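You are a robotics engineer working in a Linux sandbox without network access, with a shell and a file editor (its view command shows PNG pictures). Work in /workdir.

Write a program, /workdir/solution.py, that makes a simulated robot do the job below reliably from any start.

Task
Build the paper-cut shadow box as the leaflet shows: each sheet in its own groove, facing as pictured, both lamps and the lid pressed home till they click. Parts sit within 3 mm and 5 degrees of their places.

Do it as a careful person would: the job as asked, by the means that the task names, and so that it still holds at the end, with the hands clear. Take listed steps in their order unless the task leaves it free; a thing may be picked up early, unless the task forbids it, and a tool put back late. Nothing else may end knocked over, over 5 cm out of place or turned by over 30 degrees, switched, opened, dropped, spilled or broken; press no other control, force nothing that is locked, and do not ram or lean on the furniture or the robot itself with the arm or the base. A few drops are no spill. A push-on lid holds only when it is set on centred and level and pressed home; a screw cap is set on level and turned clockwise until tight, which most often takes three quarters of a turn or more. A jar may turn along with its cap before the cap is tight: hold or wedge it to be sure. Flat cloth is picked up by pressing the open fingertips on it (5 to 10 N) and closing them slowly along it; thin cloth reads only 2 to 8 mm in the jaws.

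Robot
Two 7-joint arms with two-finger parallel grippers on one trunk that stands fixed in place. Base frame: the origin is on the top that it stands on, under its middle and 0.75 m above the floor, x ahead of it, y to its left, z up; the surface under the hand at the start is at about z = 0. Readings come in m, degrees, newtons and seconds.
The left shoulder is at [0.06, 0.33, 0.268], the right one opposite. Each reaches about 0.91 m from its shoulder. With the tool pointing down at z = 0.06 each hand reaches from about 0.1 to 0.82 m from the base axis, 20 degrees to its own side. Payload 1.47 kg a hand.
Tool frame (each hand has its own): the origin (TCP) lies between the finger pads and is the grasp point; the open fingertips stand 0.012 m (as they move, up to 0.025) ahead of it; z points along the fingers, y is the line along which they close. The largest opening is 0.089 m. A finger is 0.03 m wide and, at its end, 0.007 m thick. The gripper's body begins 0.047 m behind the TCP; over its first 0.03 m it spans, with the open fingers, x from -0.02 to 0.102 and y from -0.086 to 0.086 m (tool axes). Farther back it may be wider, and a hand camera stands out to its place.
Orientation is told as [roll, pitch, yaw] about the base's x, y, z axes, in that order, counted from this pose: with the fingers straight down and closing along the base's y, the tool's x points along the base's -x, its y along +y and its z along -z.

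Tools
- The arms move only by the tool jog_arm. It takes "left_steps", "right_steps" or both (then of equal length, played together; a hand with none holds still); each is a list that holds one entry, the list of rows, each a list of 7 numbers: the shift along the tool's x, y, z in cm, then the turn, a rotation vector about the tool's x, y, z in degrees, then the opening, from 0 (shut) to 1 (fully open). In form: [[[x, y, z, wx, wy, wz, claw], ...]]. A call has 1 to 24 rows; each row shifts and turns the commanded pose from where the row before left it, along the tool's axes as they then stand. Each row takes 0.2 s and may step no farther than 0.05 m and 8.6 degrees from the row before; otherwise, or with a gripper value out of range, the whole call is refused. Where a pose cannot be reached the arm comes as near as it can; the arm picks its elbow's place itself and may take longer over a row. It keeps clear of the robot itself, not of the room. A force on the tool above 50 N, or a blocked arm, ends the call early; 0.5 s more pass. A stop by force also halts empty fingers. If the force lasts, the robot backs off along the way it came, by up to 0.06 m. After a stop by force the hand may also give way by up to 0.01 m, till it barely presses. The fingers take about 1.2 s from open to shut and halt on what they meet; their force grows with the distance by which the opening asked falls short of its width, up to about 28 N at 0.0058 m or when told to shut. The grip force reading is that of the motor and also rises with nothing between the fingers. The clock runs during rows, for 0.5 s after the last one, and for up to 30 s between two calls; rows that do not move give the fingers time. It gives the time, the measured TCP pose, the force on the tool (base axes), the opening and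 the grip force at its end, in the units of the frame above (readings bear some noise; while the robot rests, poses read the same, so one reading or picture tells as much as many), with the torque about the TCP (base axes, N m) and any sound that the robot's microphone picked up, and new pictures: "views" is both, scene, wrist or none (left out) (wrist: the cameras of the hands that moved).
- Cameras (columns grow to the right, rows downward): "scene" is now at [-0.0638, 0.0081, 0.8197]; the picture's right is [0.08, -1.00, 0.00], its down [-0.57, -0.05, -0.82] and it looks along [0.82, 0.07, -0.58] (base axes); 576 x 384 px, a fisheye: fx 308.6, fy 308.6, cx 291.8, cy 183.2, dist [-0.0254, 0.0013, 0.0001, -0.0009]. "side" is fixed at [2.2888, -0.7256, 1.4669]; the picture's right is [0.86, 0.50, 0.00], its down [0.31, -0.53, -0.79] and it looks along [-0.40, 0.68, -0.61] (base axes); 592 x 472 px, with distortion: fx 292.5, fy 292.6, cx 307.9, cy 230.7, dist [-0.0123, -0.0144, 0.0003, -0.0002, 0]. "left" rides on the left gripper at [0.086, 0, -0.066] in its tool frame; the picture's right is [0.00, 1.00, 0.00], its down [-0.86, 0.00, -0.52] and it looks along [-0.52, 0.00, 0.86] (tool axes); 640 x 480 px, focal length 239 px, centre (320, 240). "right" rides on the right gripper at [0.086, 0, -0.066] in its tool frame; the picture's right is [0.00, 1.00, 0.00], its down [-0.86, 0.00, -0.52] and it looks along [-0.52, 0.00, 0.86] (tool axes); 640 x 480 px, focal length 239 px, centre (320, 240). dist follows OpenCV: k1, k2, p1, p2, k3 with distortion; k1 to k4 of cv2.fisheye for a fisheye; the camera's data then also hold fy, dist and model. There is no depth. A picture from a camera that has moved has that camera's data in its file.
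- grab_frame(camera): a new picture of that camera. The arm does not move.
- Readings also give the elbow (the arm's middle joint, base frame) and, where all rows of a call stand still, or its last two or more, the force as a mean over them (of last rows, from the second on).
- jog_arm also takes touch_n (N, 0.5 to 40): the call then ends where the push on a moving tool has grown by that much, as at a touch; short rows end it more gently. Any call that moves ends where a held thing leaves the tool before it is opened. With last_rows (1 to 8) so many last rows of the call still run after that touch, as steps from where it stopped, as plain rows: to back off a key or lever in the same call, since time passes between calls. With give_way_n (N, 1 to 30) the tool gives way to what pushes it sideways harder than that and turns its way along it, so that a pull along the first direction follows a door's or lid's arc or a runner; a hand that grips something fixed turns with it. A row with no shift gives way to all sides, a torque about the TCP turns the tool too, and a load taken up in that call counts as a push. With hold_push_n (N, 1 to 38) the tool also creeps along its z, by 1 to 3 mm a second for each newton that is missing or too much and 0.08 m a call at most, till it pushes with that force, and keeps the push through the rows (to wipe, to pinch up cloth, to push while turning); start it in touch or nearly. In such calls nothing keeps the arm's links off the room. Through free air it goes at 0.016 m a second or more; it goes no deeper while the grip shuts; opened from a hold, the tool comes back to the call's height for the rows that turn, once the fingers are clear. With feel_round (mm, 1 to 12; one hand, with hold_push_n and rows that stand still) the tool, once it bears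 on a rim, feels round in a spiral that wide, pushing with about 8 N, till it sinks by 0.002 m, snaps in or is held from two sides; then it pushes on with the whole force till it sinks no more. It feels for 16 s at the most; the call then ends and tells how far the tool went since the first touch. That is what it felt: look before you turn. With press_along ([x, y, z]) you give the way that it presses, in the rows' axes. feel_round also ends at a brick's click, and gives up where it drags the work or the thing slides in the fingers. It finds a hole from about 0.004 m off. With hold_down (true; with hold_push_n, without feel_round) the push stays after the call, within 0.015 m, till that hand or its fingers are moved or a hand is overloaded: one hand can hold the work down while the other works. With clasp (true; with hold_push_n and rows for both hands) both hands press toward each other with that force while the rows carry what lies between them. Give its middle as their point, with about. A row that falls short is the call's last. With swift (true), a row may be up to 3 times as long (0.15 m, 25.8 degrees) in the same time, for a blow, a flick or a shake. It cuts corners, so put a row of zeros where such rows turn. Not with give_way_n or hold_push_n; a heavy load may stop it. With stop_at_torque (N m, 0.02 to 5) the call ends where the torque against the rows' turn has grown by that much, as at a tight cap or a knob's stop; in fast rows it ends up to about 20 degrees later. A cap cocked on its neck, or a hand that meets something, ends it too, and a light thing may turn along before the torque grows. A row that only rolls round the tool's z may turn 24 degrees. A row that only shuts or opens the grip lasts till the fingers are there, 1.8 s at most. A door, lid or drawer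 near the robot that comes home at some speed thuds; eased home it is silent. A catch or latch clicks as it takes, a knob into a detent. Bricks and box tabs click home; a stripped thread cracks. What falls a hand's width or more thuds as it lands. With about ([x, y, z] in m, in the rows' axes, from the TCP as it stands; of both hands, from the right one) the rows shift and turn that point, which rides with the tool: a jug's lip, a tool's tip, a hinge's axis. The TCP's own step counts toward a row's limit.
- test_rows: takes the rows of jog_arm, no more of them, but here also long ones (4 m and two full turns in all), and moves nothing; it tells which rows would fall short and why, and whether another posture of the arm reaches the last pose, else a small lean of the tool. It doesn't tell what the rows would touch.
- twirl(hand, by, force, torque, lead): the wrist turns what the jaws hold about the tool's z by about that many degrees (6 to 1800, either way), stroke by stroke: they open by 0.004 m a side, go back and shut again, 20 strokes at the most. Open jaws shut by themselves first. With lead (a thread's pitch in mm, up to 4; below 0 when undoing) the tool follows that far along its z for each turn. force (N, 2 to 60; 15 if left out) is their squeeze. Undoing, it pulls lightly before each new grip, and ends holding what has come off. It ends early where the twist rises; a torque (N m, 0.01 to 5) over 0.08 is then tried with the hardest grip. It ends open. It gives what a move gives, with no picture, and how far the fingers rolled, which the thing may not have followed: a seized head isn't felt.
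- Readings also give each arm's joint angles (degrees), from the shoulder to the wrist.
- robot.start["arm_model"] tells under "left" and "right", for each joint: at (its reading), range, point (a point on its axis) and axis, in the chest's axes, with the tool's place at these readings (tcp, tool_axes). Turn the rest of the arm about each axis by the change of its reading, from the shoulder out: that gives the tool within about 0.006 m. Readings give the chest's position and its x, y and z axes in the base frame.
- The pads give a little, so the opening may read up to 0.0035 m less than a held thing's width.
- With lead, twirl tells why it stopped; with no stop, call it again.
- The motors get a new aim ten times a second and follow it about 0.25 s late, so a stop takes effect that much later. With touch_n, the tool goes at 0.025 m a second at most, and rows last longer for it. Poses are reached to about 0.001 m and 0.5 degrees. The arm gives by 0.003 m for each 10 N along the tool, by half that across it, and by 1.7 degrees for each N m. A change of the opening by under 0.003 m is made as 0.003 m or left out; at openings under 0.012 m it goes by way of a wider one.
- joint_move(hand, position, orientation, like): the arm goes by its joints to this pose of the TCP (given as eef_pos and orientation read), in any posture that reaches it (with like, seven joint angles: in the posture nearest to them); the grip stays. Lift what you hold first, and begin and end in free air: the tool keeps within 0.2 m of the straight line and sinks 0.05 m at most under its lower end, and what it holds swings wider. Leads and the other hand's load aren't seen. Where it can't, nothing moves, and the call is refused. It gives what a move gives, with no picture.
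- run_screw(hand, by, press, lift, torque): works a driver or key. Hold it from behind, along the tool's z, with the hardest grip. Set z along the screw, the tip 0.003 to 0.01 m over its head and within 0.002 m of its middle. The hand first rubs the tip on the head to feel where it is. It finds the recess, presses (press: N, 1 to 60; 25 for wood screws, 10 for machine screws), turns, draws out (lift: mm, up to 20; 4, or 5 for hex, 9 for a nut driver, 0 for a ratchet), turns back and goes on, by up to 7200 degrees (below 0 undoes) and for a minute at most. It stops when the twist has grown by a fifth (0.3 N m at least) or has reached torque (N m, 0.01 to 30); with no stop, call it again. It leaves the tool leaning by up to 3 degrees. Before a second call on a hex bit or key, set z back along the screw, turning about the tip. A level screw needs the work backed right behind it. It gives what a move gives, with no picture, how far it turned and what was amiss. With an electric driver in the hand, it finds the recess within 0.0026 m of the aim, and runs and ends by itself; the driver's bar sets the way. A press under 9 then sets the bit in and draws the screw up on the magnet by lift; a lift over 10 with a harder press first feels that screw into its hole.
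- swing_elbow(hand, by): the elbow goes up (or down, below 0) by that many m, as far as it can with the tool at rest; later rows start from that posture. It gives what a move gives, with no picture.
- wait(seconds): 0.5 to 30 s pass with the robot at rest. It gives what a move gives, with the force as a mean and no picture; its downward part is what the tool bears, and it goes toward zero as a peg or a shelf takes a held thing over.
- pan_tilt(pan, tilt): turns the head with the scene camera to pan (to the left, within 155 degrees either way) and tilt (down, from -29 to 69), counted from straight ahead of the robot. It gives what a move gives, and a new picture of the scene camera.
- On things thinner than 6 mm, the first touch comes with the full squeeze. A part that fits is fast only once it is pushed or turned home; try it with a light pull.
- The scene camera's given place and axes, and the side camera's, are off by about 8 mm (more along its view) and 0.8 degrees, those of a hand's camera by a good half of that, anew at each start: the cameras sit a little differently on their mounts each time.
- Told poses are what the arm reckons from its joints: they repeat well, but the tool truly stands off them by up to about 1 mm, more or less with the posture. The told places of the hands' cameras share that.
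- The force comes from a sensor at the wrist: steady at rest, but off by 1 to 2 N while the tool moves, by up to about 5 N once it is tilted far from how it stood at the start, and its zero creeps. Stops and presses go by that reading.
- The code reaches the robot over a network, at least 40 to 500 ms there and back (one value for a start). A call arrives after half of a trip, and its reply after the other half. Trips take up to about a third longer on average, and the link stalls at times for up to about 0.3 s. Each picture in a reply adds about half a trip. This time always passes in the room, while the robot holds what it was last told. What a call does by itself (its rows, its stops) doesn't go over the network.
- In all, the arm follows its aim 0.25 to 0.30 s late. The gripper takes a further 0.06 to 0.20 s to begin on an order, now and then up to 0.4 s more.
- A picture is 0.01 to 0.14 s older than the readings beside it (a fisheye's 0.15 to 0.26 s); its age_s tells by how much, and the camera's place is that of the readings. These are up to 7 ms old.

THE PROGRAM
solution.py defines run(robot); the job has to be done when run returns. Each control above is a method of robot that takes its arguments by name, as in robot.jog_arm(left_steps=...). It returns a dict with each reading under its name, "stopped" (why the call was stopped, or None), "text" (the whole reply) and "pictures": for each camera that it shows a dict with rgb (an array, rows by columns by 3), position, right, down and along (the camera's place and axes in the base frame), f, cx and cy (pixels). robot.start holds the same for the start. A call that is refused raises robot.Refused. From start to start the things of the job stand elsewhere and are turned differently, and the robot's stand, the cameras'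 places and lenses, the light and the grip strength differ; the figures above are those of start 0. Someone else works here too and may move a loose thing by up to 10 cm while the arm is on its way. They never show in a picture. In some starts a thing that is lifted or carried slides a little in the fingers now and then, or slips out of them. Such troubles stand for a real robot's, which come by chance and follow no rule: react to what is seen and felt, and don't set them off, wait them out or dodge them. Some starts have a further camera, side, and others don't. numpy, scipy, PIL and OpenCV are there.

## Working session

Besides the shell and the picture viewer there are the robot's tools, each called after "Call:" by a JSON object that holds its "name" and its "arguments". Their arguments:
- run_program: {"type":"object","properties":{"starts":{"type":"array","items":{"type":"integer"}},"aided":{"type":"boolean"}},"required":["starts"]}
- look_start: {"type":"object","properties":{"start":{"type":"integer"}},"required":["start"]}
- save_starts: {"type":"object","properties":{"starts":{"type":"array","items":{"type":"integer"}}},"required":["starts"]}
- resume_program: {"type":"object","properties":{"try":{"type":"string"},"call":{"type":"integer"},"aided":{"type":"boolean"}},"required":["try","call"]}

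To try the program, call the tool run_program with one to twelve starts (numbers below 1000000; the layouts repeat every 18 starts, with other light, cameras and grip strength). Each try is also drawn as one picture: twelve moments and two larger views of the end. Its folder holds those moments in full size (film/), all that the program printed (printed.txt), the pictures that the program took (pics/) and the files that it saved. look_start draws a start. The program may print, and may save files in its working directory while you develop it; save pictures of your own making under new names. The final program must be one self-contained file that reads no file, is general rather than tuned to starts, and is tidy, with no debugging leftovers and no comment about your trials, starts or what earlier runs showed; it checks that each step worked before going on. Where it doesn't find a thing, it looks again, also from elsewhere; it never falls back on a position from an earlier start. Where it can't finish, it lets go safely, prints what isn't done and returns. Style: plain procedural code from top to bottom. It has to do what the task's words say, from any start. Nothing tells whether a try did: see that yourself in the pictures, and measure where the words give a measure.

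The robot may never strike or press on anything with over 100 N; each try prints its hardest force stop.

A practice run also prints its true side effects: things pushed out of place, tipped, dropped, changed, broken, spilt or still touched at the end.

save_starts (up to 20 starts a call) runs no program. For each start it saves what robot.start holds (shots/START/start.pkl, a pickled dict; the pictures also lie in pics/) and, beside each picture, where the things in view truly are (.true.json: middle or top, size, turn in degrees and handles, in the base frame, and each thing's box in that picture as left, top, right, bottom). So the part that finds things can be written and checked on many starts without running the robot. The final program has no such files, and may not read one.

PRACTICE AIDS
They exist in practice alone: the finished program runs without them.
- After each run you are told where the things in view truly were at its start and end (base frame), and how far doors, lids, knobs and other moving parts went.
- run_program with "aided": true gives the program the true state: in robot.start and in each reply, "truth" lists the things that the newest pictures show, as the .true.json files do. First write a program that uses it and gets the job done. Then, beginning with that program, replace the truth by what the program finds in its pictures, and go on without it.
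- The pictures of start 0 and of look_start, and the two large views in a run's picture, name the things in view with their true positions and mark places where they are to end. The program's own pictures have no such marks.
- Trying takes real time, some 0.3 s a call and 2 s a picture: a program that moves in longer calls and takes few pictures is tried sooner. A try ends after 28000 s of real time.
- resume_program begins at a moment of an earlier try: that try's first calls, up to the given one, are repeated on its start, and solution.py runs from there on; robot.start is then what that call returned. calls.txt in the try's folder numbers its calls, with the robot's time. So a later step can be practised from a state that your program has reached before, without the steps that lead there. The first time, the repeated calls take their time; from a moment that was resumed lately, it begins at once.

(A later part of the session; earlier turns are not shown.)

```bash
cd /workdir; cat src/f0_plan.py src/f_job.py
```

```text
# ---------------------------------------------------------------- grasping what lies askew

def hand_points(width):
    """Points on the gripper and the wrist, and points in the gap between the fingers."""
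    clouds = []
    for low, high in [*hand_boxes(width), box((-60, 60), (-60, 60), (-330, -200)),
                      box((-15, 15), (-width / 2, width / 2), (0, FINGERTIP))]:
        counts = np.int_((high - low) / (4 if high[2] > -20 else 12)) + 2
        grid = np.stack(np.meshgrid(*map(np.linspace, low, high, counts)), -1).reshape(-1, 3)
        clouds.append(grid[((grid == low) | (grid == high)).sum(1) > 1])
    return np.vstack(clouds[:-1]), clouds[-1]


def obstacles(but):
    return bodies_of(S.things, but) + [(level(S.things["rack"]), LEAFLET + GROUND)]


def free(hand, pose, points, bodies):
    """Whether the hand can come down and straight on to that pose without touching anything."""
    back = pose @ shift(0, 0, -35)
    if pose[2, 2] > -0.2 or min(spare_reach(hand, pose), spare_reach(hand, raised(back, 30))) < 8:
        return False
    if any(depth_in(apply(at, points), bodies).max() > -2
           for at in (pose, pose @ shift(0, 0, -15), back, raised(back, 40))):
        return False
    low, high = posture(hand, pose), posture(hand, above(hand, back, HIGH + 20))
    return low is not None and high is not None and abs(low - high).max() < 70


def edge_grasp(quarter, along, lean):
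    """The TCP in a sheet's axes with the fingers over one of its edges; 0 is the top edge."""
    depth = 20 - 15 * abs(np.sin(np.radians(lean)))
    half = 72 if quarter % 180 else SHEET_HEIGHT / 2
    return (shift(0, 0, SHEET_HEIGHT / 2) @ turn(quarter, 0, 0) @ shift(0, along, half - depth)
            @ tool(-90, lean) @ shift(0, 0, -FINGERTIP))


def plan(hand, name, grasps, goals, width):
    """The most upright free grasp that serves for the first goal that can be served at all."""
    source, others = S.things[name], obstacles(name)
    points, gap = hand_points(width)
    grasps = [grasp for grasp in grasps if depth_in(apply(source @ grasp, gap), others).max() < -2
              and free(hand, source @ grasp, points, obstacles(None))]
    for goal in goals:
        for grasp in sorted(grasps, key=lambda grasp: -min(slant(source @ grasp), slant(goal @ grasp)) // 10):
            if slant(goal @ grasp) > 115 and free(hand, goal @ grasp, points, others):
                return grasp, goal
    raise Trouble("the fingers cannot get at it where it lies")


def leeway(frame):
    """The reach that the arms have to spare for the lid and for the foremost groove."""
    return min(spare_reach("left", frame @ raised(HOMES["lid"], 60) @ tool(0)),
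               spare_reach("right", frame @ shift(GROOVES[-1], 0, FRAME_TOP + 8) @ edge_grasp(0, 0, 45)))


def better_place():
    """A free place beside the rack for the frame, if it stands out of reach; else None."""
    now = leeway(S.things["frame"])
    if now >= 0:
        return None
    loose = bodies_of({name: pose for name, pose in S.things.items() if name not in S.done}, "frame")
    places = [S.things["rack"] @ shift(8, y, 0) for y in range(240, 400, 5)]
    places = [pose for pose in places if leeway(pose) > now + 10
              and depth_in(apply(pose, MODELS["frame"].edges[:, :3]), loose).max() < -6]
    return max(places, key=lambda pose: min(leeway(pose), 15), default=None)


# ---------------------------------------------------------------- handling the parts

def centred(name, grip):
    """The jaws put the part's axis, or a sheet's whole plane, midway between them."""
    grip = grip.copy()
    if name in SHEETS:
        normal = grip[:3, 0]
        grip[:3, :3] = (turn(np.degrees(np.cross(normal, (0, np.sign(normal[1]), 0)))) @ grip)[:3, :3]
    else:
        axis = grip[:3, 2]
        grip[:3, :3] = (turn(np.degrees(np.cross(axis, axis * (1, 0, 1)))) @ grip)[:3, :3]
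    grip[1, 3] = 0
    return grip


def close_on(hand, pose, thickness):
    """Goes straight on to the pose and grips."""
    back, width = S.aim[hand], opening(hand)
    if not move(hand, pose, step=5, touch=5):
        move(hand, back)
        raise Trouble("the fingers met something on the way to it")
    set_fingers(hand, 0)
    jog({hand: [np.zeros(6)] * 2})
    if not max(0.6 * thickness, thickness - 4) < opening(hand) < thickness + 2:
        set_fingers(hand, width)
        move(hand, back)
        raise Trouble("the fingers did not get it")


def take(hand, name, pose, thickness):
    close_on(hand, pose, thickness)
    S.stores[name] = S.things[name]
    S.held[hand] = name, centred(name, inv(tcp(hand)) @ S.things[name]), opening(hand)


def holding(hand, pose):
    """The pose of the TCP that puts the held thing at that pose of the frame's axes."""
    pose = S.things["frame"] @ pose
    return within_reach(hand, pose @ inv(S.held[hand][1]), pose[:3, 3], 3)


def release(hand, width):
    del S.held[hand]
    set_fingers(hand, width)
    jog({hand: [np.zeros(6)] * 2})


def inspect(hand, watched):
    """Finds the frame anew and, with the other hand's camera to help, the held part."""
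    name, grip, _ = S.held[hand]
    views = look(hand, OTHER[hand]) if watched else look(hand)
    spot(views, "frame", STANDING)
    if not watched:
        return
    place(name, tcp(hand) @ centred(name, grip))
    fit(views, {"frame": (S.things["frame"], STANDING)}, (2, 1.5))
    spot(views, name, IN_HAND, slides(hand))
    poses, _ = fit(views, {"frame": (S.things["frame"], STANDING), name: (S.things[name], IN_HAND)},
                   (3, 2, 1.5, 1.5))
    for thing, pose in poses.items():
        place(thing, pose)


def line_up(hand, goal, tolerance, watched=True):
    """Brings the held part to a goal in the frame's axes, by sight."""
    for _ in range(4):
        travel(hand, holding(hand, goal))
        inspect(hand, watched)
        name, grip, _ = S.held[hand]
        miss = untwist(inv(holding(hand, goal) @ grip) @ S.things[name])
        if norm(miss[:2]) < tolerance and abs(miss[2]) < 3 and norm(miss[3:]) < 1.5:
            return


def at_home(name):
    miss = inv(S.things["frame"] @ HOMES[name]) @ S.things[name]
    askew = slant(miss) if name in LAMPS else norm(wrap(untwist(miss)[3:], 180 if name == "lid" else 360))
    return norm(miss[:2, 3]) < 3 and miss[2, 3] < 4.5 and askew < 4


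def set_down(hand, name, width):
    """Lowers a lamp or the lid onto its catch and lets go."""
    move(hand, holding(hand, raised(HOMES[name], -2)), step=2, touch=4)
    if not at_home(name):
        raise Trouble("it stands on a rim")
    release(hand, width)
    travel(hand, raised(tcp(hand), 10))


def press_home(hand, name, snaps):
    """Presses on the part's top with the shut fingertips till one more click has been heard."""
    height = LAMP_HEIGHT if name in LAMPS else LID_HEIGHT
    top = apply(S.things["frame"] @ HOMES[name], (0, 0, height + FINGERTIP + 1))
    pose = shift(top) @ tool(heading(tcp(hand)) + 180)
    travel(hand, raised(pose, 8))
    for _ in range(2):
        if S.snaps > snaps:
            return
        set_fingers(hand, 0)
        move(hand, raised(pose, -4), step=2, touch=3)
        for force in (12, 18, 24, 31, 38):
            if S.snaps == snaps:
                jog({hand: [np.zeros(6)] * 8}, hold_push_n=force, give_way_n=2)
        jog({hand: [(0, 0, -1, 0, 0, 0)] * 4 + [np.zeros(6)]})
        S.aim[hand] = tcp(hand)
        travel(hand, raised(pose, 15))
    if S.snaps == snaps:
        raise Trouble("it did not click")


def watch_from(hand):
    """The right hand watches the frame from its side, the left hand from behind it."""
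    pose = S.things["frame"] @ (shift(-20, -250, 200) @ tool(-90, 65) if hand == "right" else
                                shift(-240, 0, 320) @ tool(0, -30) @ inv(shift(CAMERA)))
    pose = within_reach(hand, pose)
    if norm((S.aim[hand] - pose)[:3, 3]) > 20:
        go_over(hand, pose)
    set_fingers(hand, FULL_OPENING)


def bring_near():
    """Slides the frame by its side wall to where both arms reach it, if they do not."""
    hand, grasp, goal = "right", shift(10, -76.5, FRAME_TOP + 8) @ tool(180, 15), better_place()
    if goal is None:
        return
    park("left")
    set_fingers(hand, 32)
    go_over(hand, raised(S.things["frame"] @ grasp, 70))
    spot(look(hand), "frame", STANDING)
    start = level(S.things["frame"])
    goal = level(raised(goal, (start - goal)[2, 3]))
    travel(hand, raised(start @ grasp, 30))
    close_on(hand, start @ grasp, 17)
    move(hand, goal @ grasp, step=5, touch=14)
    set_fingers(hand, 32)
    place("frame", level(tcp(hand) @ inv(grasp)))
    travel(hand, raised(tcp(hand), 70))
    spot(look(hand), "frame", STANDING)


def fetch_lamp(name):
    hand = "left"
    bring_near()
    if slant(S.things[name]) > 45:
        stand_lamp(name)
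    lamp = S.things[name] @ turn(0, 0, heading(S.things["frame"]) - heading(S.things[name]))
    grasp = shift(0, 0, LAMP_HEIGHT - 4) @ tool(180)
    place(name, lamp)
    watch_from("right")
    set_fingers(hand, 45)
    go_over(hand, lamp @ raised(grasp, 50), 240)
    spot(look(hand), name, STANDING, spread(lamp, 16, 0, 4))
    lamp = S.things[name]
    travel(hand, lamp @ raised(grasp, 35))
    take(hand, name, lamp @ grasp, 21)
    if not move(hand, lamp @ raised(grasp, 30), step=5, touch=14):
        release(hand, 45)
        raise Trouble("it is caught where it stands")


def insert_lamp(name):
    hand, home, snaps = "left", HOMES[name], S.snaps
    over = raised(home, FRAME_TOP)
    bring_near()
    watch_from("right")
    go_over(hand, holding(hand, over), 300)
    line_up(hand, over, 3)
    if better_place() is not None:
        raise Trouble("the frame stands out of reach")
    if not move(hand, holding(hand, raised(home, 30)), step=5, touch=4):
        raise Trouble("it met something in the frame")
    line_up(hand, raised(home, 20), 0.8, False)
    set_down(hand, name, 27)
    press_home(hand, name, snaps)


def set_aside(hand, goal):
    """Stands the held part at a pose in the rack or on the board, and lets go."""
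    pose = goal @ inv(S.held[hand][1])
    go_over(hand, within_reach(hand, raised(pose, 45), spare=3), HIGH + 20)
    for beside in (0, 2.5, -2.5):
        pose = within_reach(hand, goal @ shift(beside, 0, 0) @ inv(S.held[hand][1]), spare=3)
        travel(hand, within_reach(hand, raised(pose, 45), spare=3))
        move(hand, raised(pose, -BOARD - 4), step=4, touch=3)
        if (tcp(hand) - pose)[2, 3] < 15:
            break
    release(hand, opening(hand) + 16)
    travel(hand, tcp(hand) @ shift(0, 0, -35))


def stand_up(hand, name, grasps, goals, thickness, width, way_out):
    """Takes a fallen part, draws it out of where it lies and stands it at one of the goals."""
    source = S.things[name]
    grasp, goal = plan(hand, name, grasps, goals, width)
    set_fingers(hand, width)
    go_over(hand, source @ grasp @ shift(0, 0, -35))
    take(hand, name, source @ grasp, thickness)
    S.stores[name] = goal
    if not move(hand, within_reach(hand, shift(way_out) @ source @ grasp, spare=3), step=5, touch=14):
        release(hand, width)
        raise Trouble("it is caught where it lies")
    set_aside(hand, goal)


def stand_lamp(name):
    """Draws a lying lamp out lengthwise, as something may rest on it, and stands it where its top lay."""
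    source = S.things[name]
    grasps = [shift(0, 0, height) @ tool(yaw, -45) @ shift(0, 0, -back) for height in range(72, 40, -4)
              for back in (27, 29.5) for yaw in (0, 10, -10)]
    foot = level(source @ shift(11, 0, 85) @ turn(0, -90, 0))
    goals = [foot @ turn(0, 0, yaw) for yaw in (180, 135, 225, 90, 270, 45, 315, 0)]
    stand_up("left", name, grasps, goals, 21, 31, 50 * source[:3, 2] + (0, 0, 30))


def stand_sheet(name):
    """Takes a fallen sheet by any free edge and stands it in the rack, as nearly right as can be."""
    source = S.things[name]
    grasps = [edge_grasp(quarter, along, lean) @ turn(0, 0, roll) for along in (0, 18, -18, 36, -36, 54, -54)
              for quarter in range(0, 360, 90 if abs(along) < 40 else 180)
              for lean in range(-60, 61, 15) for roll in (0, 180)]
    slots = sorted((slot for slot in rack_slots() if vacant(name, slot)),
                   key=lambda slot: abs(slot[0, 3] - 520))
    on_side = [shift(0, -66, 72) @ turn(0, 0, yaw) @ turn(quarter, 0, 0) @ shift(0, 0, -SHEET_HEIGHT / 2)
               for yaw in (0, 180) for quarter in (90, 270)]
    goals = [slot @ way for way in (np.eye(4), turn(0, 0, 180), *on_side) for slot in slots]
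    stand_up("right", name, grasps, goals, 2.6, 18, 60 * ((0, 0, 1) - source[2, 0] * source[:3, 0]))


def in_rack(name):
    misses = [untwist(inv(slot) @ S.things[name]) for slot in rack_slots()]
    return any((abs(miss) < (8, 45, 8, 5, 6, 8)).all() for miss in misses)


def sheet_grasp(name):
    """The TCP in a sheet's axes, leaning no more than the arm needs to reach the groove."""
    for lean in (25, 30, 35, 40, 45):
        grasp = edge_grasp(0, 0, lean)
        if spare_reach("right", S.things["frame"] @ raised(HOMES[name], FRAME_TOP) @ grasp) > 12:
            break
    return grasp


def fetch_sheet(name):
    hand, grasp = "right", sheet_grasp(name)
    for _ in range(4):
        if not in_rack(name):
            stand_sheet(name)
            find_again(hand, name)
    if not in_rack(name):
        raise Trouble("it does not stay upright in the rack")
    set_fingers(hand, 20)
    go_over(hand, within_reach(hand, raised(S.things[name] @ shift(-35, 0, 0) @ grasp, 55)), 220)
    watch_from("left")
    spot(look(hand), name, SLOTTED, spread(S.things[name], 20, 0, 3))
    tip = apply(S.things[name] @ grasp, (0, 0, FINGERTIP))
    pose = within_reach(hand, S.things[name] @ grasp, tip, 6, S.things[name][:3, 1])
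    travel(hand, within_reach(hand, raised(pose, 30), spare=3))
    take(hand, name, pose, 2.6)
    beside = holding(hand, shift(0, -220, FRAME_TOP) @ HOMES[name])
    travel(hand, within_reach(hand, raised(pose, 35), spare=3),
           within_reach(hand, raised(pose, FRAME_TOP + 12)), beside)


def insert_sheet(name):
    hand, home = "right", HOMES[name]
    over = raised(home, FRAME_TOP - FRAME_FLOOR + 8)
    watch_from("left")
    line_up(hand, over, 0.8)
    if not move(hand, holding(hand, raised(over, -22)), step=2, touch=2.5):
        raise Trouble("it did not enter its groove")
    # The opening fingers would push the sheet behind, so they let go just above its top edge.
    tips = apply(inv(S.held[hand][1]), [(x, 0, FINGERTIP) for x in (-15, 15)])
    last = holding(hand, raised(home, max(2, SHEET_HEIGHT - tips[:, 2].min())))
    if not move(hand, last, step=5, touch=4):
        raise Trouble("it stuck in its groove")
    release(hand, 12)
    travel(hand, raised(last, 10), within_reach(hand, raised(last, 70)))
    views = look(hand, "left")
    spot(views, "frame", STANDING)
    fit(views, {"frame": (S.things["frame"], STANDING)}, (2, 1.5))
    place(name, S.things["frame"] @ home)
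    spot(views, name, IN_GROOVE, [S.things[name][None]])
    if not at_home(name):
        raise Trouble("it is not down in its groove")


def fetch_lid(name):
    hand = "left"
    watch_from("right")
    set_fingers(hand, 55)
    away = (S.things[name] - S.things["frame"])[:2, 3]
    yaw = np.degrees(np.arctan2(away[1], away[0])) + 180
    go_over(hand, vantage(hand, apply(S.things[name], (0, 0, 14)), yaw, 0, 270), 260)
    views = look(hand)
    spot(views, name, LYING, spread(S.things[name], 130, 90))
    grasp = shift(0, 0, LID_HEIGHT + 1) @ tool(yaw - heading(S.things[name]))
    go_over(hand, within_reach(hand, raised(S.things[name] @ grasp, 60)), 200)
    before = S.things[name]
    spot(look(hand) + views, name, LYING)
    if norm((S.things[name] - before)[:3, 3]) > 15:
        raise Trouble("it was moved")
    travel(hand, raised(S.things[name] @ grasp, 35))
    take(hand, name, S.things[name] @ grasp, 26)


def insert_lid(name):
    hand, snaps = "left", S.snaps
    over = raised(HOMES[name], LID_SKIRT + 12)
    end = S.things["frame"] @ over @ inv(S.held[hand][1])
    if abs(wrap(heading(end) - 15)) > 90:
        place(name, S.things[name] @ turn(0, 0, 180))
    watch_from("right")
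    go_over(hand, holding(hand, over), 205)
    line_up(hand, over, 1.2)
    set_down(hand, name, 45)
    press_home(hand, name, snaps)


def install(name):
    hand, fetch, insert = (("right", fetch_sheet, insert_sheet) if name in SHEETS else
                           ("left", fetch_lamp, insert_lamp) if name in LAMPS else
                           ("left", fetch_lid, insert_lid))
    missing = name if slant(S.things[name]) > 45 else None  # what lies may have rolled since
    for _ in range(6):
        try:
            if missing:
                find_again(hand, missing)
            if hand not in S.held and not (name in SHEETS and at_home(name)):
                fetch(name)
            if hand in S.held:
                insert(name)
            S.done.append(name)
            return place("frame", S.things["frame"])
        except Trouble as trouble:
            print(f"The {name}: {trouble}.")
            missing = trouble.name if isinstance(trouble, Lost) else name
            if hand in S.held:
                missing = None if missing == name else missing
                move(hand, above(hand, tcp(hand), 245 if name != "lid" else 205), step=20)
    raise Trouble(f"the {name} would not go in")


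def withdraw(hand):
    """Puts back what the hand still holds, and takes the hand clear."""
    try:
        if hand in S.held:
            set_aside(hand, S.stores[S.held[hand][0]])
        park(hand)
    except (Trouble, Blocked, S.robot.Refused) as trouble:
        print(f"The {hand} hand stays where it is: {trouble}.")


def run(robot):
    begin(robot)
    try:
        survey()
        for name in HOMES:
            install(name)
    except (Trouble, Blocked, robot.Refused) as trouble:
        print(f"Stopped: {trouble}.")
    for hand in sorted(HANDS, key=lambda hand: hand in S.held):
        withdraw(hand)
    missing = [name for name in HOMES if name not in S.done]
    print("Not done: " + ", ".join(missing) if missing else "The shadow box is built.")
```

```bash
cd /workdir; cat src/c_motion.py src/d_vision.py
```

```text
# ---------------------------------------------------------------- moving

def begin(robot):
    S.robot, S.reading, S.snaps = robot, robot.start, 0
    S.things, S.stores, S.held, S.done = {}, {}, {}, []
    S.aim = {hand: tcp(hand) for hand in HANDS}
    S.claw = {hand: min(1.0, opening(hand) / FULL_OPENING) for hand in HANDS}
    S.mount, S.arm = {}, {}
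    for hand in HANDS:
        S.mount[hand] = inv(tcp(hand)) @ told_camera(robot.start["pictures"][hand])
        arm = robot.start["arm_model"][hand]
        chest = np.array(robot.start["chest position"])
        joints = 1000 * (chest + arm["point"])
        end = shift(1000 * (chest + arm["tcp"])) @ turned_to(arm["tool_axes"])
        wrist = apply(inv(end), joints[5])
        S.arm[hand] = SimpleNamespace(
            joints=joints, axes=np.array(arm["axis"]), angles=np.array(arm["at"]), end=end,
            limits=np.array(arm["range"]), shoulder=joints[1], offset=norm(wrist[:2]),
            length=-wrist[2], span=norm(joints[3] - joints[1]) + norm(joints[5] - joints[3]))


def told_camera(picture):
    return shift(1000 * np.array(picture["position"])) @ turned_to(
        [picture["right"], picture["down"], picture["along"]])


def tcp(hand):
    roll, pitch, yaw = S.reading[hand + "_orientation"]
    return (shift(1000 * np.array(S.reading[hand + "_eef_pos"])) @ turn(0, 0, yaw)
            @ turn(0, pitch, 0) @ turn(roll, 0, 0) @ tool(0))


def opening(hand):
    return 1000 * S.reading[hand + "_opening"]


def spare_reach(hand, pose):
    arm = S.arm[hand]
    x, y, z = apply(inv(pose), arm.shoulder)
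    return arm.span - np.hypot(np.hypot(x, y) - arm.offset, z + arm.length)


def within_reach(hand, pose, pivot=None, spare=12, axis=None):
    """The pose, tipped toward the shoulder about the pivot as far as the arm needs."""
    pivot = pose[:3, 3] if pivot is None else pivot
    inward = np.cross((0, 0, 1), S.arm[hand].shoulder - pivot)
    axis = inward / norm(inward) if axis is None else axis * np.sign(axis @ inward)
    for angle in np.arange(0, 50, 0.25):
        tipped = shift(pivot) @ turn(angle * axis) @ shift(-pivot) @ pose
        if spare_reach(hand, tipped) >= spare:
            return tipped
    raise Blocked(f"the {hand} arm cannot reach that far")


def posture(hand, pose):
    """The joint angles for a pose with the elbow upright, or None if there are no easy ones."""
    arm = S.arm[hand]
    x, y, _ = apply(pose, (0, 0, -arm.length)) - arm.shoulder
    angles = np.array([np.degrees(np.arctan2(y, x)) * arm.axes[0, 2], 10, 0, 100, 0, 85, 0])
    for _ in range(25):
        link, lines = np.eye(4), []
        for point, axis, change in zip(arm.joints, arm.axes, angles - arm.angles):
            lines.append((apply(link, point), link[:3, :3] @ axis))
            link = link @ shift(point) @ turn(change * axis) @ shift(-point)
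        end = link @ arm.end
        miss = np.r_[(pose - end)[:3, 3], 5 * untwist(pose @ inv(end))[3:]]
        if norm(miss) < 1:
            angles = wrap(angles)
            easy = (angles > arm.limits[:, 0] + 2) & (angles < arm.limits[:, 1] - 2)
            return angles if easy.all() and angles[5] > 15 and angles[3] > 15 else None
        slopes = np.array([np.r_[np.radians(np.cross(axis, end[:3, 3] - point)), 5 * axis]
                           for point, axis in lines])
        slopes[2] = 0
        step = slopes @ np.linalg.solve(slopes.T @ slopes + 0.01 * np.eye(6), miss)
        angles = angles + step * min(1, 25 / abs(step[:6]).max())
    return None


def straight_rows(start, goal, step):
    way = untwist(inv(start) @ goal)
    count = int(max(norm(way[:3]) / step, norm(way[3:]) / 8)) + 1
    return [untwist(inv(twist(way * i / count)) @ twist(way * (i + 1) / count)) / (10, 10, 10, 1, 1, 1)
            for i in range(count)]


def rows_through(hand, goals, step):
    rows, start = [], S.aim[hand]
    for goal in goals:
        way = untwist(inv(start) @ goal)
        stages = int(norm(way[3:]) / 30) + 1
        between = [within_reach(hand, start @ twist(way * i / stages)) for i in range(1, stages)]
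        for pose in between + [goal]:
            rows += straight_rows(start, pose, step)
            start = pose
    return rows


def note(reading):
    S.reading = reading
    S.snaps += any(word in reading["text"].partition("heard:")[2] for word in ("snap", "click"))
    return reading["stopped"]


def jog(rows, **options):
    """Plays rows (a list for each hand) and tells why the call was stopped, if it was."""
    steps = {hand + "_steps": [[[*map(float, row), S.claw[hand]] for row in hand_rows]]
             for hand, hand_rows in rows.items()}
    return note(S.robot.jog_arm(**steps, **options))


def move(hand, *goals, step=40, touch=None):
    """Moves the TCP through the poses; tells whether it got there without being stopped."""
    rows = rows_through(hand, goals, step)
    options = {"touch_n": touch} if touch else {}
    stopped = None
    while rows and not stopped:
        stopped = jog({hand: rows[:24]}, **options)
        rows = rows[24:]
    miss = untwist(inv(goals[-1]) @ tcp(hand))
    if stopped or norm(miss[:3]) > 2.5 or norm(miss[3:]) > 1:
        S.aim[hand] = tcp(hand)
    else:
        S.aim[hand] = goals[-1] @ twist(0.3 * miss)
    if hand in S.held:
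        name, grip, width = S.held[hand]
        S.things[name] = tcp(hand) @ grip
        if opening(hand) < width / 2:
            del S.held[hand]
            raise Lost(name)
    return not stopped


def travel(hand, *goals, step=40):
    """A move through free air, which has to arrive."""
    for _ in range(3):
        if not move(hand, *goals, step=step):
            raise Blocked(f"the {hand} arm was stopped on its way")
        miss = untwist(inv(goals[-1]) @ tcp(hand))
        if norm(miss[:3]) < 2.5 and norm(miss[3:]) < 1:
            return
        goals = goals[-1:]
    if norm(miss[:3]) > 15:
        raise Blocked(f"the {hand} arm does not get there")


def above(hand, pose, height):
    return within_reach(hand, raised(pose, height - pose[2, 3])) if pose[2, 3] < height else pose


def upright(hand, pose):
    return within_reach(hand, shift(pose[:3, 3]) @ tool(heading(pose) + 180))


def swing(hand, goal):
    """Goes by the joints to a pose high above the table, or nearly so, with the elbow upright."""
    for pose in [within_reach(hand, end @ turn(0, 0, spin))
                 for end in (goal, upright(hand, goal)) for spin in (0, 16, -16)]:
        angles = posture(hand, pose)
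        if angles is None:
            continue
        orientation = Rotation.from_matrix((pose @ tool(0))[:3, :3]).as_euler("xyz", degrees=True)
        try:
            reading = S.robot.joint_move(hand=hand, position=(pose[:3, 3] / 1000).tolist(),
                                         orientation=orientation.tolist(), like=angles.tolist())
        except S.robot.Refused:
            continue
        if note(reading):
            raise Blocked(f"the {hand} arm was stopped on its way")
        S.aim[hand] = tcp(hand)
        return
    raise Blocked(f"the {hand} arm finds no way there")


def go_over(hand, goal, height=HIGH):
    """Up to that height, across, and down to the goal. Wide turns are made high up."""
    angles = posture(hand, above(hand, goal, height))
    if angles is None or (abs(angles - S.reading[hand + "_joint angles"]) > (60, 60, 45, 80, 75, 60, 100)).any():
        height = max(height, HIGH)
        start = above(hand, S.aim[hand], height)
        travel(hand, start, upright(hand, start))
        swing(hand, above(hand, goal, height))
    travel(hand, above(hand, S.aim[hand], height), above(hand, goal, height), goal)


def park(hand):
    side = 1 if hand == "left" else -1
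    go_over(hand, shift(480, 370 * side, HIGH) @ tool(90 * side))


def set_fingers(hand, width):
    claw = float(np.clip(width / FULL_OPENING, 0, 1))
    if claw != S.claw[hand]:
        S.claw[hand] = claw
        jog({hand: [np.zeros(6)]})


# ---------------------------------------------------------------- seeing

# How far a fit may shift and turn a thing, along and about its own axes (if held, the tool's).
STANDING = (20, 20, 2, 0.3, 0.3, 10)
LYING = (20, 20, 10, 5, 5, 10)
SLOTTED = (1.5, 6, 0.5, 0.3, 1.5, 1.5)
LOOSE = (10, 10, 10, 8, 8, 8)
IN_GROOVE = (0.3, 0.5, 1, 0.5, 0.1, 0.1)
IN_HAND = (8, 0.5, 8, 0.15, 8, 0.3)
FAIR, SURE = 0.6, 0.8  # the share of a thing's edges that a fit finds
DIRECTIONS = 12
TINT = 60


def look(*hands):
    """A view from each hand's camera. The first hand's readings are the ones that count."""
    jog({hand: [np.zeros(6)] for hand in hands}, views="wrist")
    return [make_view(hand, S.reading["pictures"][hand], hand != hands[0]) for hand in hands]


def make_view(hand, picture, other=False):
    view = SimpleNamespace(
        hand=hand, tcp=tcp(hand), nudge=np.zeros(6),
        f=picture["f"], centre=np.array([picture["cx"], picture["cy"]]) - 0.5,
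        give=np.repeat((1.5, 0.3) if other else (0.2, 0.05), 3),
        hands=[(tcp(h), hand_boxes(opening(h))[int(h == hand):]) for h in HANDS])
    return showing(view, picture["rgb"])


def showing(view, image):
    image = cv2.GaussianBlur(np.float32(image), (0, 0), 0.5)
    dx, dy = (np.atleast_3d(cv2.Sobel(image, -1, *order, scale=1 / 8)) for order in ((1, 0), (0, 1)))
    return SimpleNamespace(**{**vars(view), "image": image, "dx": dx, "dy": dy, "maps": None})


def colour_gap(a, b):
    gap = np.log(np.add(a, 15) / np.add(b, 15))
    return norm(gap - 0.7 * gap.mean(-1, keepdims=True), axis=-1)


def tinted(view, known):
    """The view with a picture that is bright only where it shows that colour."""
    return showing(view, TINT * np.exp(-(colour_gap(view.image, known) / 0.35) ** 2))


def camera(view):
    return view.tcp @ S.mount[view.hand] @ twist(view.nudge)


def pixels(view, seen):
    return view.f * seen[..., :2] / np.maximum(seen[..., 2:], 1) + view.centre


def sample(image, spots):
    spots = spots.astype(np.float32)
    return np.atleast_3d(cv2.remap(image, spots[..., 0], spots[..., 1], cv2.INTER_CUBIC,
                                   borderMode=cv2.BORDER_REPLICATE))


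def in_sight(view, points, things):
    eye = camera(view)
    seen = apply(inv(eye), points)
    shown = (seen[:, 2] > 20) & (abs(pixels(view, seen) - view.centre) < view.centre - 4).all(1)
    shown[shown] = ~hidden(eye[:3, 3], points[shown], view.hands + bodies_of(things))
    return shown


def seen_at(view, points, things):
    """What the picture shows at those of the points that are in sight."""
    if not len(points):
        return points
    shown = sample(view.image, pixels(view, apply(inv(camera(view)), points))[None])[0]
    return shown[in_sight(view, points, things)]


def visible_edges(view, name, things):
    edges = outline(name, (inv(things[name]) @ camera(view))[:3, 3])
    others = {thing: pose for thing, pose in things.items() if thing != name or name not in SHEETS}
    return edges[in_sight(view, apply(things[name], edges[:, :3]), others)]


def nearest_edges(view, spots, normals, width):
    """Along each normal, the distance to the likeliest picture edge, and its strength."""
    steps = np.arange(-width - 0.5, width + 0.75, 0.5)
    probes = spots[:, None] + steps[:, None] * normals[:, None]
    dx, dy = sample(view.dx, probes), sample(view.dy, probes)
    nx, ny = normals.T[:, :, None, None]
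    across, along = norm(dx * nx + dy * ny, axis=2), norm(dx * ny - dy * nx, axis=2)
    before, middle, after = across[:, :-2], across[:, 1:-1], across[:, 2:]
    peak = (middle >= before) & (middle > after) & (middle > 3) & (middle > 2 * along[:, 1:-1])
    merit = peak * np.sqrt(middle) * np.exp(-(steps[1:-1] / width) ** 2)
    best = np.arange(len(spots)), merit.argmax(1)
    bend = np.minimum(before[best] - 2 * middle[best] + after[best], -1e-6)
    distance = steps[1:-1][best[1]] + np.clip((before[best] - after[best]) / bend, -1, 1) / 4
    return distance, middle[best] * peak[best]


def edge_errors(view, pose, pivot, edges, width):
    """The edges' errors in pixels, their weights, and how the errors change with a twist of the
    thing (about the pivot) and of the camera."""
    relative = inv(camera(view)) @ pose
    seen = apply(relative, edges[:, :3])
    spots = pixels(view, seen)
    tangents = pixels(view, apply(relative, edges[:, :3] + 0.1 * edges[:, 3:6])) - spots
    normals = tangents[:, ::-1] * (-1, 1) / (norm(tangents, axis=1, keepdims=True) + 1e-9)
    distance, strength = nearest_edges(view, spots, normals, width)
    slope = np.c_[normals, -(normals * seen[:, :2]).sum(1) / seen[:, 2]] * view.f / seen[:, 2:]
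    own, lever = slope @ (relative @ pivot)[:3, :3], apply(inv(pivot), edges[:, :3])
    return (-distance, np.minimum(strength / 10, 1), np.c_[own, np.radians(np.cross(lever, own))],
            -np.c_[slope, np.radians(np.cross(seen, slope))])


def fit(views, guesses, widths=(5, 3, 2, 1.5), calibrate=False):
    """Fits things, given as {name: (pose, give)}, to the views' edges. Returns their poses and
    the share of their edges that was found. With calibrate, the camera's mount is fitted too."""
    names = list(guesses)
    things = {**S.things, **{name: pose for name, (pose, _) in guesses.items()}}
    give = np.concatenate([g for _, g in guesses.values()] + [view.give for view in views]
                          + [np.repeat((8, 1.0), 3)])
    moved = np.concatenate([np.zeros(6 * len(names))] + [view.nudge for view in views] + [np.zeros(6)])
    pivots = {name: np.eye(4) for name in names}
    pivots.update({name: inv(grip) for name, grip, _ in S.held.values()})
    for width in widths:
        blocks, weights, errors, hits = [np.zeros((0, len(give)))], [[]], [[]], []
        for v, view in enumerate(views):
            for n, name in enumerate(names):
                edges = visible_edges(view, name, things)
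                edges = edges[edges[:, 6] == 0] if width > 2 else edges
                if len(edges) < 12:
                    continue
                error, weight, by_thing, by_camera = edge_errors(
                    view, things[name], pivots[name], edges, width)
                hits += list(((weight > 0) & (abs(error) < 1))[edges[:, 6] == 0])
                block = np.zeros((len(edges), len(give) // 6, 6))
                block[:, n], block[:, len(names) + v], block[:, -1] = by_thing, by_camera, by_camera * calibrate
                blocks.append(block.reshape(len(edges), -1))
                weights.append(weight)
                errors.append(error)
        slopes, weight, error = np.vstack(blocks), np.concatenate(weights), np.concatenate(errors)
        step = np.zeros(len(give))
        for softness in (width, width / 2, width / 3, width / 4, width / 4):
            trust = weight / (1 + ((error + slopes @ step) / max(softness, 0.5)) ** 2)
            step = -np.linalg.solve(slopes.T @ (slopes * trust[:, None]) + np.diag(give ** -2.0),
                                    slopes.T @ (trust * error) + moved / give ** 2)
        moved += step
        steps = step.reshape(-1, 6)
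        for name, change in zip(names, steps):
            things[name] = things[name] @ pivots[name] @ twist(change) @ inv(pivots[name])
        for view, change in zip(views, steps[len(names):]):
            view.nudge = view.nudge + change
        if calibrate:
            S.mount[views[0].hand] = S.mount[views[0].hand] @ twist(steps[-1])
    return {name: things[name] for name in names}, sum(hits) / max(len(hits), 30)


def fit_one(views, name, pose, give, widths=(5, 3, 2, 1.5)):
    """Fits one thing and leaves the views as they were. Returns its pose and the share found."""
    copies = [SimpleNamespace(**vars(view)) for view in views]
    poses, share = fit(copies, {name: (pose, give)}, widths)
    return poses[name], share


def edge_maps(view):
    """For each direction, how near each pixel is to an edge that runs that way, less the mean
    over all directions, so that clutter earns nothing."""
    if view.maps is None:
        strongest = (view.dx ** 2 + view.dy ** 2).argmax(2)[..., None]
        dx, dy = (np.take_along_axis(d, strongest, 2)[..., 0] for d in (view.dx, view.dy))
        edges = cv2.Canny(np.int16(8 * dx), np.int16(8 * dy), 24, 48, L2gradient=True) > 0
        direction = np.degrees(np.arctan2(dy, dx)) + 90
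        maps = []
        for angle in np.arange(DIRECTIONS) * 180 / DIRECTIONS:
            runs = edges & (abs(wrap(direction - angle, 180)) < 14)
            distance = cv2.distanceTransform(np.uint8(~runs), cv2.DIST_L2, 3)
            maps.append(np.exp(-(np.minimum(distance, 20) / 4) ** 2))
        view.maps = np.pad(np.int8(127 * (maps - np.mean(maps, 0))), ((0, 0), (1, 1), (1, 1)))
    return view.maps


def rate(view, edges, poses):
    """For each of many poses, how well the edges lie on the picture's edges."""
    relative = np.float32(inv(camera(view)) @ poses)
    axes = relative[:, :3, :3]
    x, y, z = np.moveaxis(axes @ np.float32(edges[:, :3].T) + relative[:, :3, 3:], 1, 0)
    tx, ty, tz = np.moveaxis(axes @ np.float32(edges[:, 3:6].T), 1, 0)
    z = np.maximum(z, 1)
    maps = edge_maps(view)
    direction = np.rint(np.arctan2(ty * z - y * tz, tx * z - x * tz) * (DIRECTIONS / np.pi))
    column = np.clip(view.f * x / z + np.float32(view.centre[0] + 1.5), 0, maps.shape[2] - 1)
    row = np.clip(view.f * y / z + np.float32(view.centre[1] + 1.5), 0, maps.shape[1] - 1)
    return maps[direction.astype(int) % DIRECTIONS, row.astype(int), column.astype(int)].mean(1)


def spread(about, reach, spin, pitch=6):
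    """Batches of level poses within reach (mm) and spin (degrees) of a pose."""
    across = np.arange(-(min(reach, 50) // pitch), min(reach, 50) // pitch + 1) * pitch
    offsets = np.array([shift(x, y, 0) for x in across for y in across])
    centres = np.arange(-np.ceil(reach / 100 - 0.5), np.ceil(reach / 100 - 0.5) + 1) * 100
    return (offsets @ shift(x, y, 0) @ level(about) @ turn(0, 0, yaw) for x in centres
            for y in centres for yaw in np.arange(-(spin // 6), spin // 6 + 1) * 6)


def slides(hand):
    """Batches of the poses to which the held thing may have slid between the fingers."""
    offsets = np.array([shift(x, 0, z) for x in range(-18, 19, 3) for z in range(-18, 19, 3)])
    return [tcp(hand) @ offsets @ turn(0, angle, 0) @ S.held[hand][1] for angle in range(-24, 25, 3)]


def search(views, name, batches, give, keep=6):
    """Fits that start from the likeliest of many poses, the best fit first. The poses of a batch
    lie so close together that they show the same edges."""
    poses, scores = [], []
    for batch in batches:
        rating = np.zeros(len(batch))
        for view in views:
            edges = visible_edges(view, name, {name: batch[len(batch) // 2]})
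            edges = edges[edges[:, 6] == 0]
            if len(edges) >= 20:
                rating += rate(view, edges[::len(edges) // 70 + 1], batch) * len(edges) ** 0.25
        best = np.argsort(-rating)[:3]
        poses += list(batch[best])
        scores += list(rating[best])
    picks = []
    for i in np.argsort(scores)[::-1]:
        gaps = [untwist(inv(pose) @ poses[i]) for pose in picks]
        if all(norm(gap[:3]) > 8 or norm(gap[3:]) > 8 for gap in gaps):
            picks.append(poses[i])
        if len(picks) == keep:
            break
    fits = [fit_one(views, name, pose, give, (7, 5, 3, 2, 1.5)) for pose in picks]
    return sorted(fits, key=lambda found: -found[1])


def segments(view):
    """The picture's longer straight edges, each as its two ends."""
    found = cv2.createLineSegmentDetector().detect(np.uint8(2 * view.image))[0]
    return [] if found is None else [ends for ends in found.reshape(-1, 2, 2) if norm(ends[0] - ends[1]) > 20]


def loose_lines(views, region):
    """Lines in space near a place that all views show and that belong to no known thing."""
    unit, heights = line((0, 0, 0), (0, 1, 0), step=0.1), np.arange(0, 265, 4.0)
    lines, scores = [], []
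    for view in views:
        eye = camera(view)
        for ends in segments(view):
            rays = np.c_[(ends - view.centre) / view.f, (1, 1)] @ eye[:3, :3].T
            a, b = (eye[:3, 3] + np.outer((heights - eye[2, 3]) / min(ray[2], -1e-3), ray) for ray in rays)
            a, b = np.repeat(a, len(heights), 0), np.tile(b, (len(heights), 1))
            length = norm(b - a, axis=1)
            near = (length > 30) & (length < 190) & (depth_in((a + b) / 2, [region]) > 0)
            if near.any():
                spans = np.tile(np.eye(4), (near.sum(), 1, 1))
                spans[:, :3, 1], spans[:, :3, 3] = (b - a)[near], a[near]
                rating = sum(rate(other, unit, spans) for other in views if other is not view)
                lines.append((a[near][rating.argmax()], b[near][rating.argmax()]))
                scores.append(rating.max() * length[near][rating.argmax()] ** 0.3)
    lines = np.reshape(lines, (-1, 2, 3))[np.argsort(scores)[::-1]]
    return lines[depth_in(lines.mean(1), bodies_of(S.things)) < -3][:120]


def rectangles(views, lines, width, height):
    """The likeliest rectangles with a side on one of the lines; each lies across its x axis."""
    corners = np.array([(0, -1, -1), (0, 1, -1), (0, 1, 1), (0, -1, 1)]) * (0, width / 2, height / 2)
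    rim = np.vstack([line(corners[i - 1], corners[i], step=12) for i in range(4)])
    swings = np.array([turn(0, angle, 0) for angle in range(0, 360, 4)])
    found = []
    for a, b in lines:
        along, length = (b - a) / norm(b - a), norm(b - a)
        start = shift(a) @ turn(Rotation.align_vectors(along, (0, 1, 0))[0].as_rotvec(degrees=True))
        poses = np.vstack([start @ swings @ shift(0, y, other / 2) @ turn(quarter, 0, 0)
                           for side, other, quarter in ((width, height, 0), (height, width, 90))
                           for y in (side / 2, length / 2, length - side / 2)])
        rating = sum(rate(view, rim, poses) for view in views)
        found += [(rating[i], poses[i]) for i in np.argsort(-rating)[:3]]
    picks = []
    for _, pose in sorted(found, key=lambda entry: -entry[0]):
        if all(norm((pose - pick)[:3, 3]) > 5 or abs(pose[:3, 0] @ pick[:3, 0]) < 0.995 for pick in picks):
            picks.append(pose)
    return picks[:14]
```

```bash
cd /workdir; cat dev/t17.py; ls dev; cat dev/hooks.py dev/x_drop.py dev/sum.py dev/build.sh; ls runs
```

```text
from lib import *
D={}
for run in [d[14:] for d in sorted(glob.glob('/workdir/runs/0[12][0-9]*'))]:
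    fs=glob.glob(f'/workdir/runs/{run}/v*.pkl')
    if len(fs)<16 or run<'018': continue
    ns=[n for n in range(6,20) if os.path.exists(f'/workdir/runs/{run}/v{n:03d}r.png') and not os.path.exists(f'/workdir/runs/{run}/v{n:03d}l.png')][:6]
    if len(ns)<6: continue
    try:
        load(run,ns[-1]+2); st={k:getattr(S,k) for k in ('things','mount')}
        views=[load(run,n)[0] for n in ns[::-1]]; vars(S).update(st)
    except Exception as e: print(run,e); continue
    if 'rack' not in S.things: continue
    border=[(0,y,SHEET_HEIGHT-5) for y in range(-60,61,5)]
    D[int(run.split('start')[1])]=(run,ns,np.array([np.median(np.vstack([seen_at(v,apply(slot,border),{'frame':S.things['frame']}) for v in views]),0) for slot in rack_slots()])[[0,3,5,1,6,2,4]])
pickle.dump(D,open('/tmp/cols.pkl','wb'))
C=np.array([d[2] for d in D.values()]); print(len(C))
for i,n in enumerate(SHEETS): print(n,SHEETS[n][0],np.median(C[:,i],0).round(),C[:,i].min(0).round(),C[:,i].max(0).round())
L=np.log(C+15); print('R-G orange',(L[:,1,0]-L[:,1,1]).round(2)); print('R-G gold',(L[:,6,0]-L[:,6,1]).round(2))
base.py
build.sh
crop.py
fit.py
hooks.py
kin.py
lib.py
m_face.py
m_frame.py
m_lamp.py
m_rest.py
mont.py
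o1.py
reach.py
resume.py
show.py
sub.py
sum.py
t.py
t1.py
t10.py
t11.py
t12.py
t13.py
t14.py
t15.py
t16.py
t17.py
t2.py
t3.py
t4.py
t5.py
t6.py
t7.py
t8.py
t9.py
t_fall.py
x_drop.py
x_stop.py


# ======== development hooks
import pickle as _pk, time as _tm, traceback as _tb
np.set_printoptions(precision=1,suppress=True,linewidth=220)
_D=SimpleNamespace(n=0,truth={},calls=0)
def _short(n): return n.split()[0]
def _log(*a): print(f"[{S.reading['clock']:.0f}]",*a)
def _state():
    return {k:v for k,v in vars(S).items() if k not in('robot','reading')}
_look=look
def look(*hands):
    v=_look(*hands); _D.n+=1
    for h in hands: cv2.imwrite(f'v{_D.n:03d}{h[0]}.png',S.reading['pictures'][h]['rgb'][:,:,::-1])
    _pk.dump({'hands':hands,'r':{k:x for k,x in S.reading.items() if k!='pictures'},'pics':{h:{k:x for k,x in S.reading['pictures'][h].items() if k!='rgb'} for h in hands},'S':_state()},open(f'v{_D.n:03d}.pkl','wb'))
    return v
_spot=spot
def spot(views,name,*a,**k):
    b=S.things[name]; t=_tm.process_time(); ok=False
    try: _spot(views,name,*a,**k); ok=True
    except Lost: pass
    sh={name:np.array([fit_one(vv,name,S.things[name],(.01,)*6,(1.5,1.5))[1] for vv in [views]+[[v] for v in views]*(len(views)>1)])}
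    _log(f'  v{_D.n} spot',_short(name),ok,(100*sh[name]).round(),'moved',untwist(inv(b)@S.things[name]),f'{_tm.process_time()-t:.1f}s')
    if not ok: raise Lost(name)
_inspect=inspect
def inspect(hand,*w):
    _inspect(hand,*w); n=S.held[hand][0]
    _log('  rel home',untwist(inv(S.things['frame']@HOMES[n])@S.things[n]),'frame',untwist(S.things['frame']))
_jog=jog
def jog(rows,**o):
    r=_jog(rows,**o); h=list(rows)[0]; _D.calls+=1
    ex=[l[:16] if 'as much as was asked' in l else l[:150] for l in S.reading['text'].split('\n') if not l.startswith(('left_','right_','clock','chest','head','left joints','right joints')) and 'picture' not in l and l.strip()]
    if r or ex or 'hold_push_n' in o: _log('  jog',h[0],o,tcp(h)[:3,3],'F',S.reading[h+'_ft_force'],'T',S.reading[h+'_wrist_torque'],'op',round(opening(h),1),ex)
    return r
def _wrap(fn):
    f=globals()[fn]
    def g(*a,**k):
        _log(fn,*[x for x in a if isinstance(x,str)])
        try: return f(*a,**k)
        except Trouble as e: _log('  TROUBLE in',fn,':',e); raise
    globals()[fn]=g
for _f in ('fetch_lamp','fetch_sheet','fetch_lid','insert_lamp','insert_sheet','insert_lid','seek','find_again','stand_up','set_aside'): _wrap(_f)
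_cal=calibrate
def calibrate(hand,*a):
    m=S.mount[hand]; v=_cal(hand,*a); _log('calibrated',hand,untwist(inv(m)@S.mount[hand]),'nudges',np.array([norm(x.nudge[:3]) for x in v]),'frame',untwist(S.things['frame'])); return v
_survey=survey
def survey():
    _survey()
    for n,p in S.things.items(): _log('  ',n,untwist(p))
def _truth(tag=''):
    for t in S.reading.get('truth') or []: _D.truth[t['name']+(str(round(t['centre'][1],2)) if 'lamp' in t['name'] else '')]=t
def _postmortem():
    try:
        _log('post: tcp',*[tcp(h)[:3,3] for h in HANDS],{h:v[0] for h,v in S.held.items()})
        S.robot.wait(seconds=1); look('right','left')
        if S.held: return
        F=S.things['frame']
        for h in HANDS: set_fingers(h,FULL_OPENING); park(h)
        for h,y,yaw,lean in (('right',-130,-90,5),('right',-130,-20,20),('left',130,90,5),('left',130,180,20)):
            go_over(h,vantage(h,apply(F,(0,y,50)),yaw,lean,340)); look(h); _truth()
            if lean==20: park(h)
        for t in _D.truth.values():
            if t['tilt']>1: _log('  TILTED',t['name'],t['centre'],t['yaw'],t['tilt'],t['foot_top_z'])
    except Exception: _tb.print_exc()
_run=run
def run(robot):
    import builtins,io,sys
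    keep=io.StringIO(); old=sys.stdout; sys.stdout=keep
    try: _run(robot)
    except BaseException: _tb.print_exc(file=keep)
    finally: sys.stdout=old
    open('log.txt','w').write(keep.getvalue()); print(keep.getvalue().strip().split('\n')[-1][:150])
_swing=swing
def swing(hand,goal):
    a=np.round(S.reading[hand+'_joint angles']); _swing(hand,goal); b=np.round(S.reading[hand+'_joint angles'])
    ex=[l[:150] for l in S.reading['text'].split('\n') if not l.startswith(('left_','right_','clock','chest','head','left joints','right joints')) and l.strip()]
    _log('  swing',hand,hand in S.held and 'NOTE held',a,'->',b,untwist(inv(goal)@tcp(hand)).round(),ex)

_fa=find_again
def find_again(hand,name):
    _D.lost=getattr(_D,'lost',0)+1
    try: _fa(hand,name); _log('  NOTE found',name,'in frame axes',untwist(inv(S.things['frame'])@S.things[name]),f'v{_D.n}',_terr(name))
    except Lost: _log('  NOTE not found',_terr(name)); raise
def _terr(name):
    t=_D.last.get(name.split()[0].replace('gold','gold-edged'))
    return t and (t['centre'],t['tilt'],'err',(apply(S.things[name],(0,0,55))-1000*np.array(t['centre'])).round())
_D.last={}; _D.el={}
_note=note
def note(r):
    for t in r.get('truth') or []: _D.last[t['name'].split()[0]]=t
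    for h in HANDS:
        e=1000*np.array(r[h+'_elbow']); _D.el[h]=max(_D.el.get(h,0),abs(e[1]))
    return _note(r)
_plan=plan
def plan(hand,name,*a):
    g,goal=_plan(hand,name,*a); _log('  NOTE plan slants',round(180-slant(S.things[name]@g)),round(180-slant(goal@g)),'goal',untwist(inv(S.things['rack'])@goal).round()); return g,goal
import resource as _rs
_run2=run
def run(robot):
    _run2(robot); open('log.txt','a').write(f'rss {_rs.getrusage(0).ru_maxrss//1024} cpu {_tm.process_time():.0f} el {[round(x) for x in _D.el.values()]} t {S.reading["clock"]:.0f}\n')

_bn=bring_near
def bring_near():
    if better_place() is not None: _log('NOTE bring_near',round(leeway(S.things['frame'])),untwist(better_place()))
    _bn()

_D.rng=None; _D.dropped=[]
_travel=travel
def travel(hand,*goals,**k):
    """dev: lets some sheets go on their way to the groove"""
    if _D.rng is None: _D.rng=np.random.default_rng(int(S.robot.start['pictures']['left']['rgb'].sum())+_SEED)
    name=S.held.get(hand,[None])[0]
    if name in SHEETS and len(goals)==3 and name not in _D.dropped and _D.rng.random()<_P:
        _D.dropped.append(name); _travel(hand,*goals[:2])
        rows=rows_through(hand,[goals[2],holding(hand,raised(HOMES[name],FRAME_TOP-FRAME_FLOOR+8))],40)
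        n=int(_D.rng.integers(1,len(rows)+1)); jog({hand:rows[:n]}); S.aim[hand]=tcp(hand); S.things[name]=tcp(hand)@S.held[hand][1]
        _log('NOTE dropped',name,untwist(inv(S.things['frame'])@S.things[name])[:3].round())
        S.claw[hand]=.14; jog({hand:[np.zeros(6)]*3}); del S.held[hand]; raise Lost(name)
    return _travel(hand,*goals,**k)
_SEED=1; _P=.35
import sys,glob,re
# usage: sum.py run  -> the notable lines of each start's log
for d in sorted(glob.glob(f'/workdir/runs/{sys.argv[1]}_*'),key=lambda d:int(d.split('start')[-1])):
    if not glob.glob(d+'/log.txt'): print('== no log',d); continue
    L=open(d+'/log.txt').read().split('\n'); s=int(d.split('start')[-1]); print('==',s,'layout',s%18,' | '.join(x[:60] for x in L[-3:-1]))
    step=''
    for l in L:
        if re.match(r'\[\d+\] (fetch|insert)_',l): step=l.split()[2]
        m=re.search(r'spot (\w+) (\w+) \[(.*?)\] moved \[(.*?)\]',l); show=False
        if m:
            sh=[float(x) for x in m[3].split()]; mv=[float(x) for x in m[4].split()]
            show=m[2]=='False' or (max(abs(x) for x in mv[:3])>4 or max(abs(x) for x in mv[3:])>2.5) and not (m[1]=='lid' and max(abs(x) for x in mv)<9)
        else: show=any(w in l for w in ('TROUBLE','TILTED','Traceback','Error','post:','Stopped','NOTE')) or ('jog' in l and ('thud' in l or 'left the' in l or ("'touch_n': 2.5" in l) or ('stopped' in l and 'touch_n' not in l) or 'short' in l))
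        if show: print('  ',step,l[:int(sys.argv[2]) if len(sys.argv)>2 else 170])
#!/bin/bash
cd /workdir; if [ "$1" = final ]; then cat src/*.py > solution.py; else cat src/*.py dev/hooks.py $1 > solution.py; fi; python -m pyflakes solution.py 2>/dev/null | head; python -c "import ast;ast.parse(open('solution.py').read())"; wc -l solution.py
002_start4
003_start9
005_start9
006_start9
007_start9
008_start27
008_start45
008_start63
008_start9
009_start27
010_start27
011_start27
012_start27
013_start27
014_start27
014_start9
015_start27
016_start0
016_start1
016_start10
016_start13
016_start16
016_start17
016_start2
016_start3
016_start4
016_start6
016_start7
016_start8
017_start4
018_start1
018_start11
018_start12
018_start14
018_start15
018_start16
018_start17
018_start2
018_start25
018_start35
018_start45
018_start7
019_start1
019_start12
019_start14
019_start2
019_start3
019_start35
019_start45
019_start63
020_start0
020_start10
020_start14
020_start2
020_start4
020_start6
020_start7
020_start8
021_start2
022_start0
022_start10
022_start14
022_start2
022_start4
022_start6
022_start7
022_start8
023_start0
024_start18
024_start19
024_start21
024_start22
024_start24
024_start26
024_start28
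024_start31
025_start0
025_start10
025_start11
025_start14
025_start2
025_start24
025_start4
025_start8
026_start100
026_start101
026_start102
026_start103
026_start104
026_start105
026_start113
027_start23
027_start5
028_start23
028_start5
029_start23
029_start5
```

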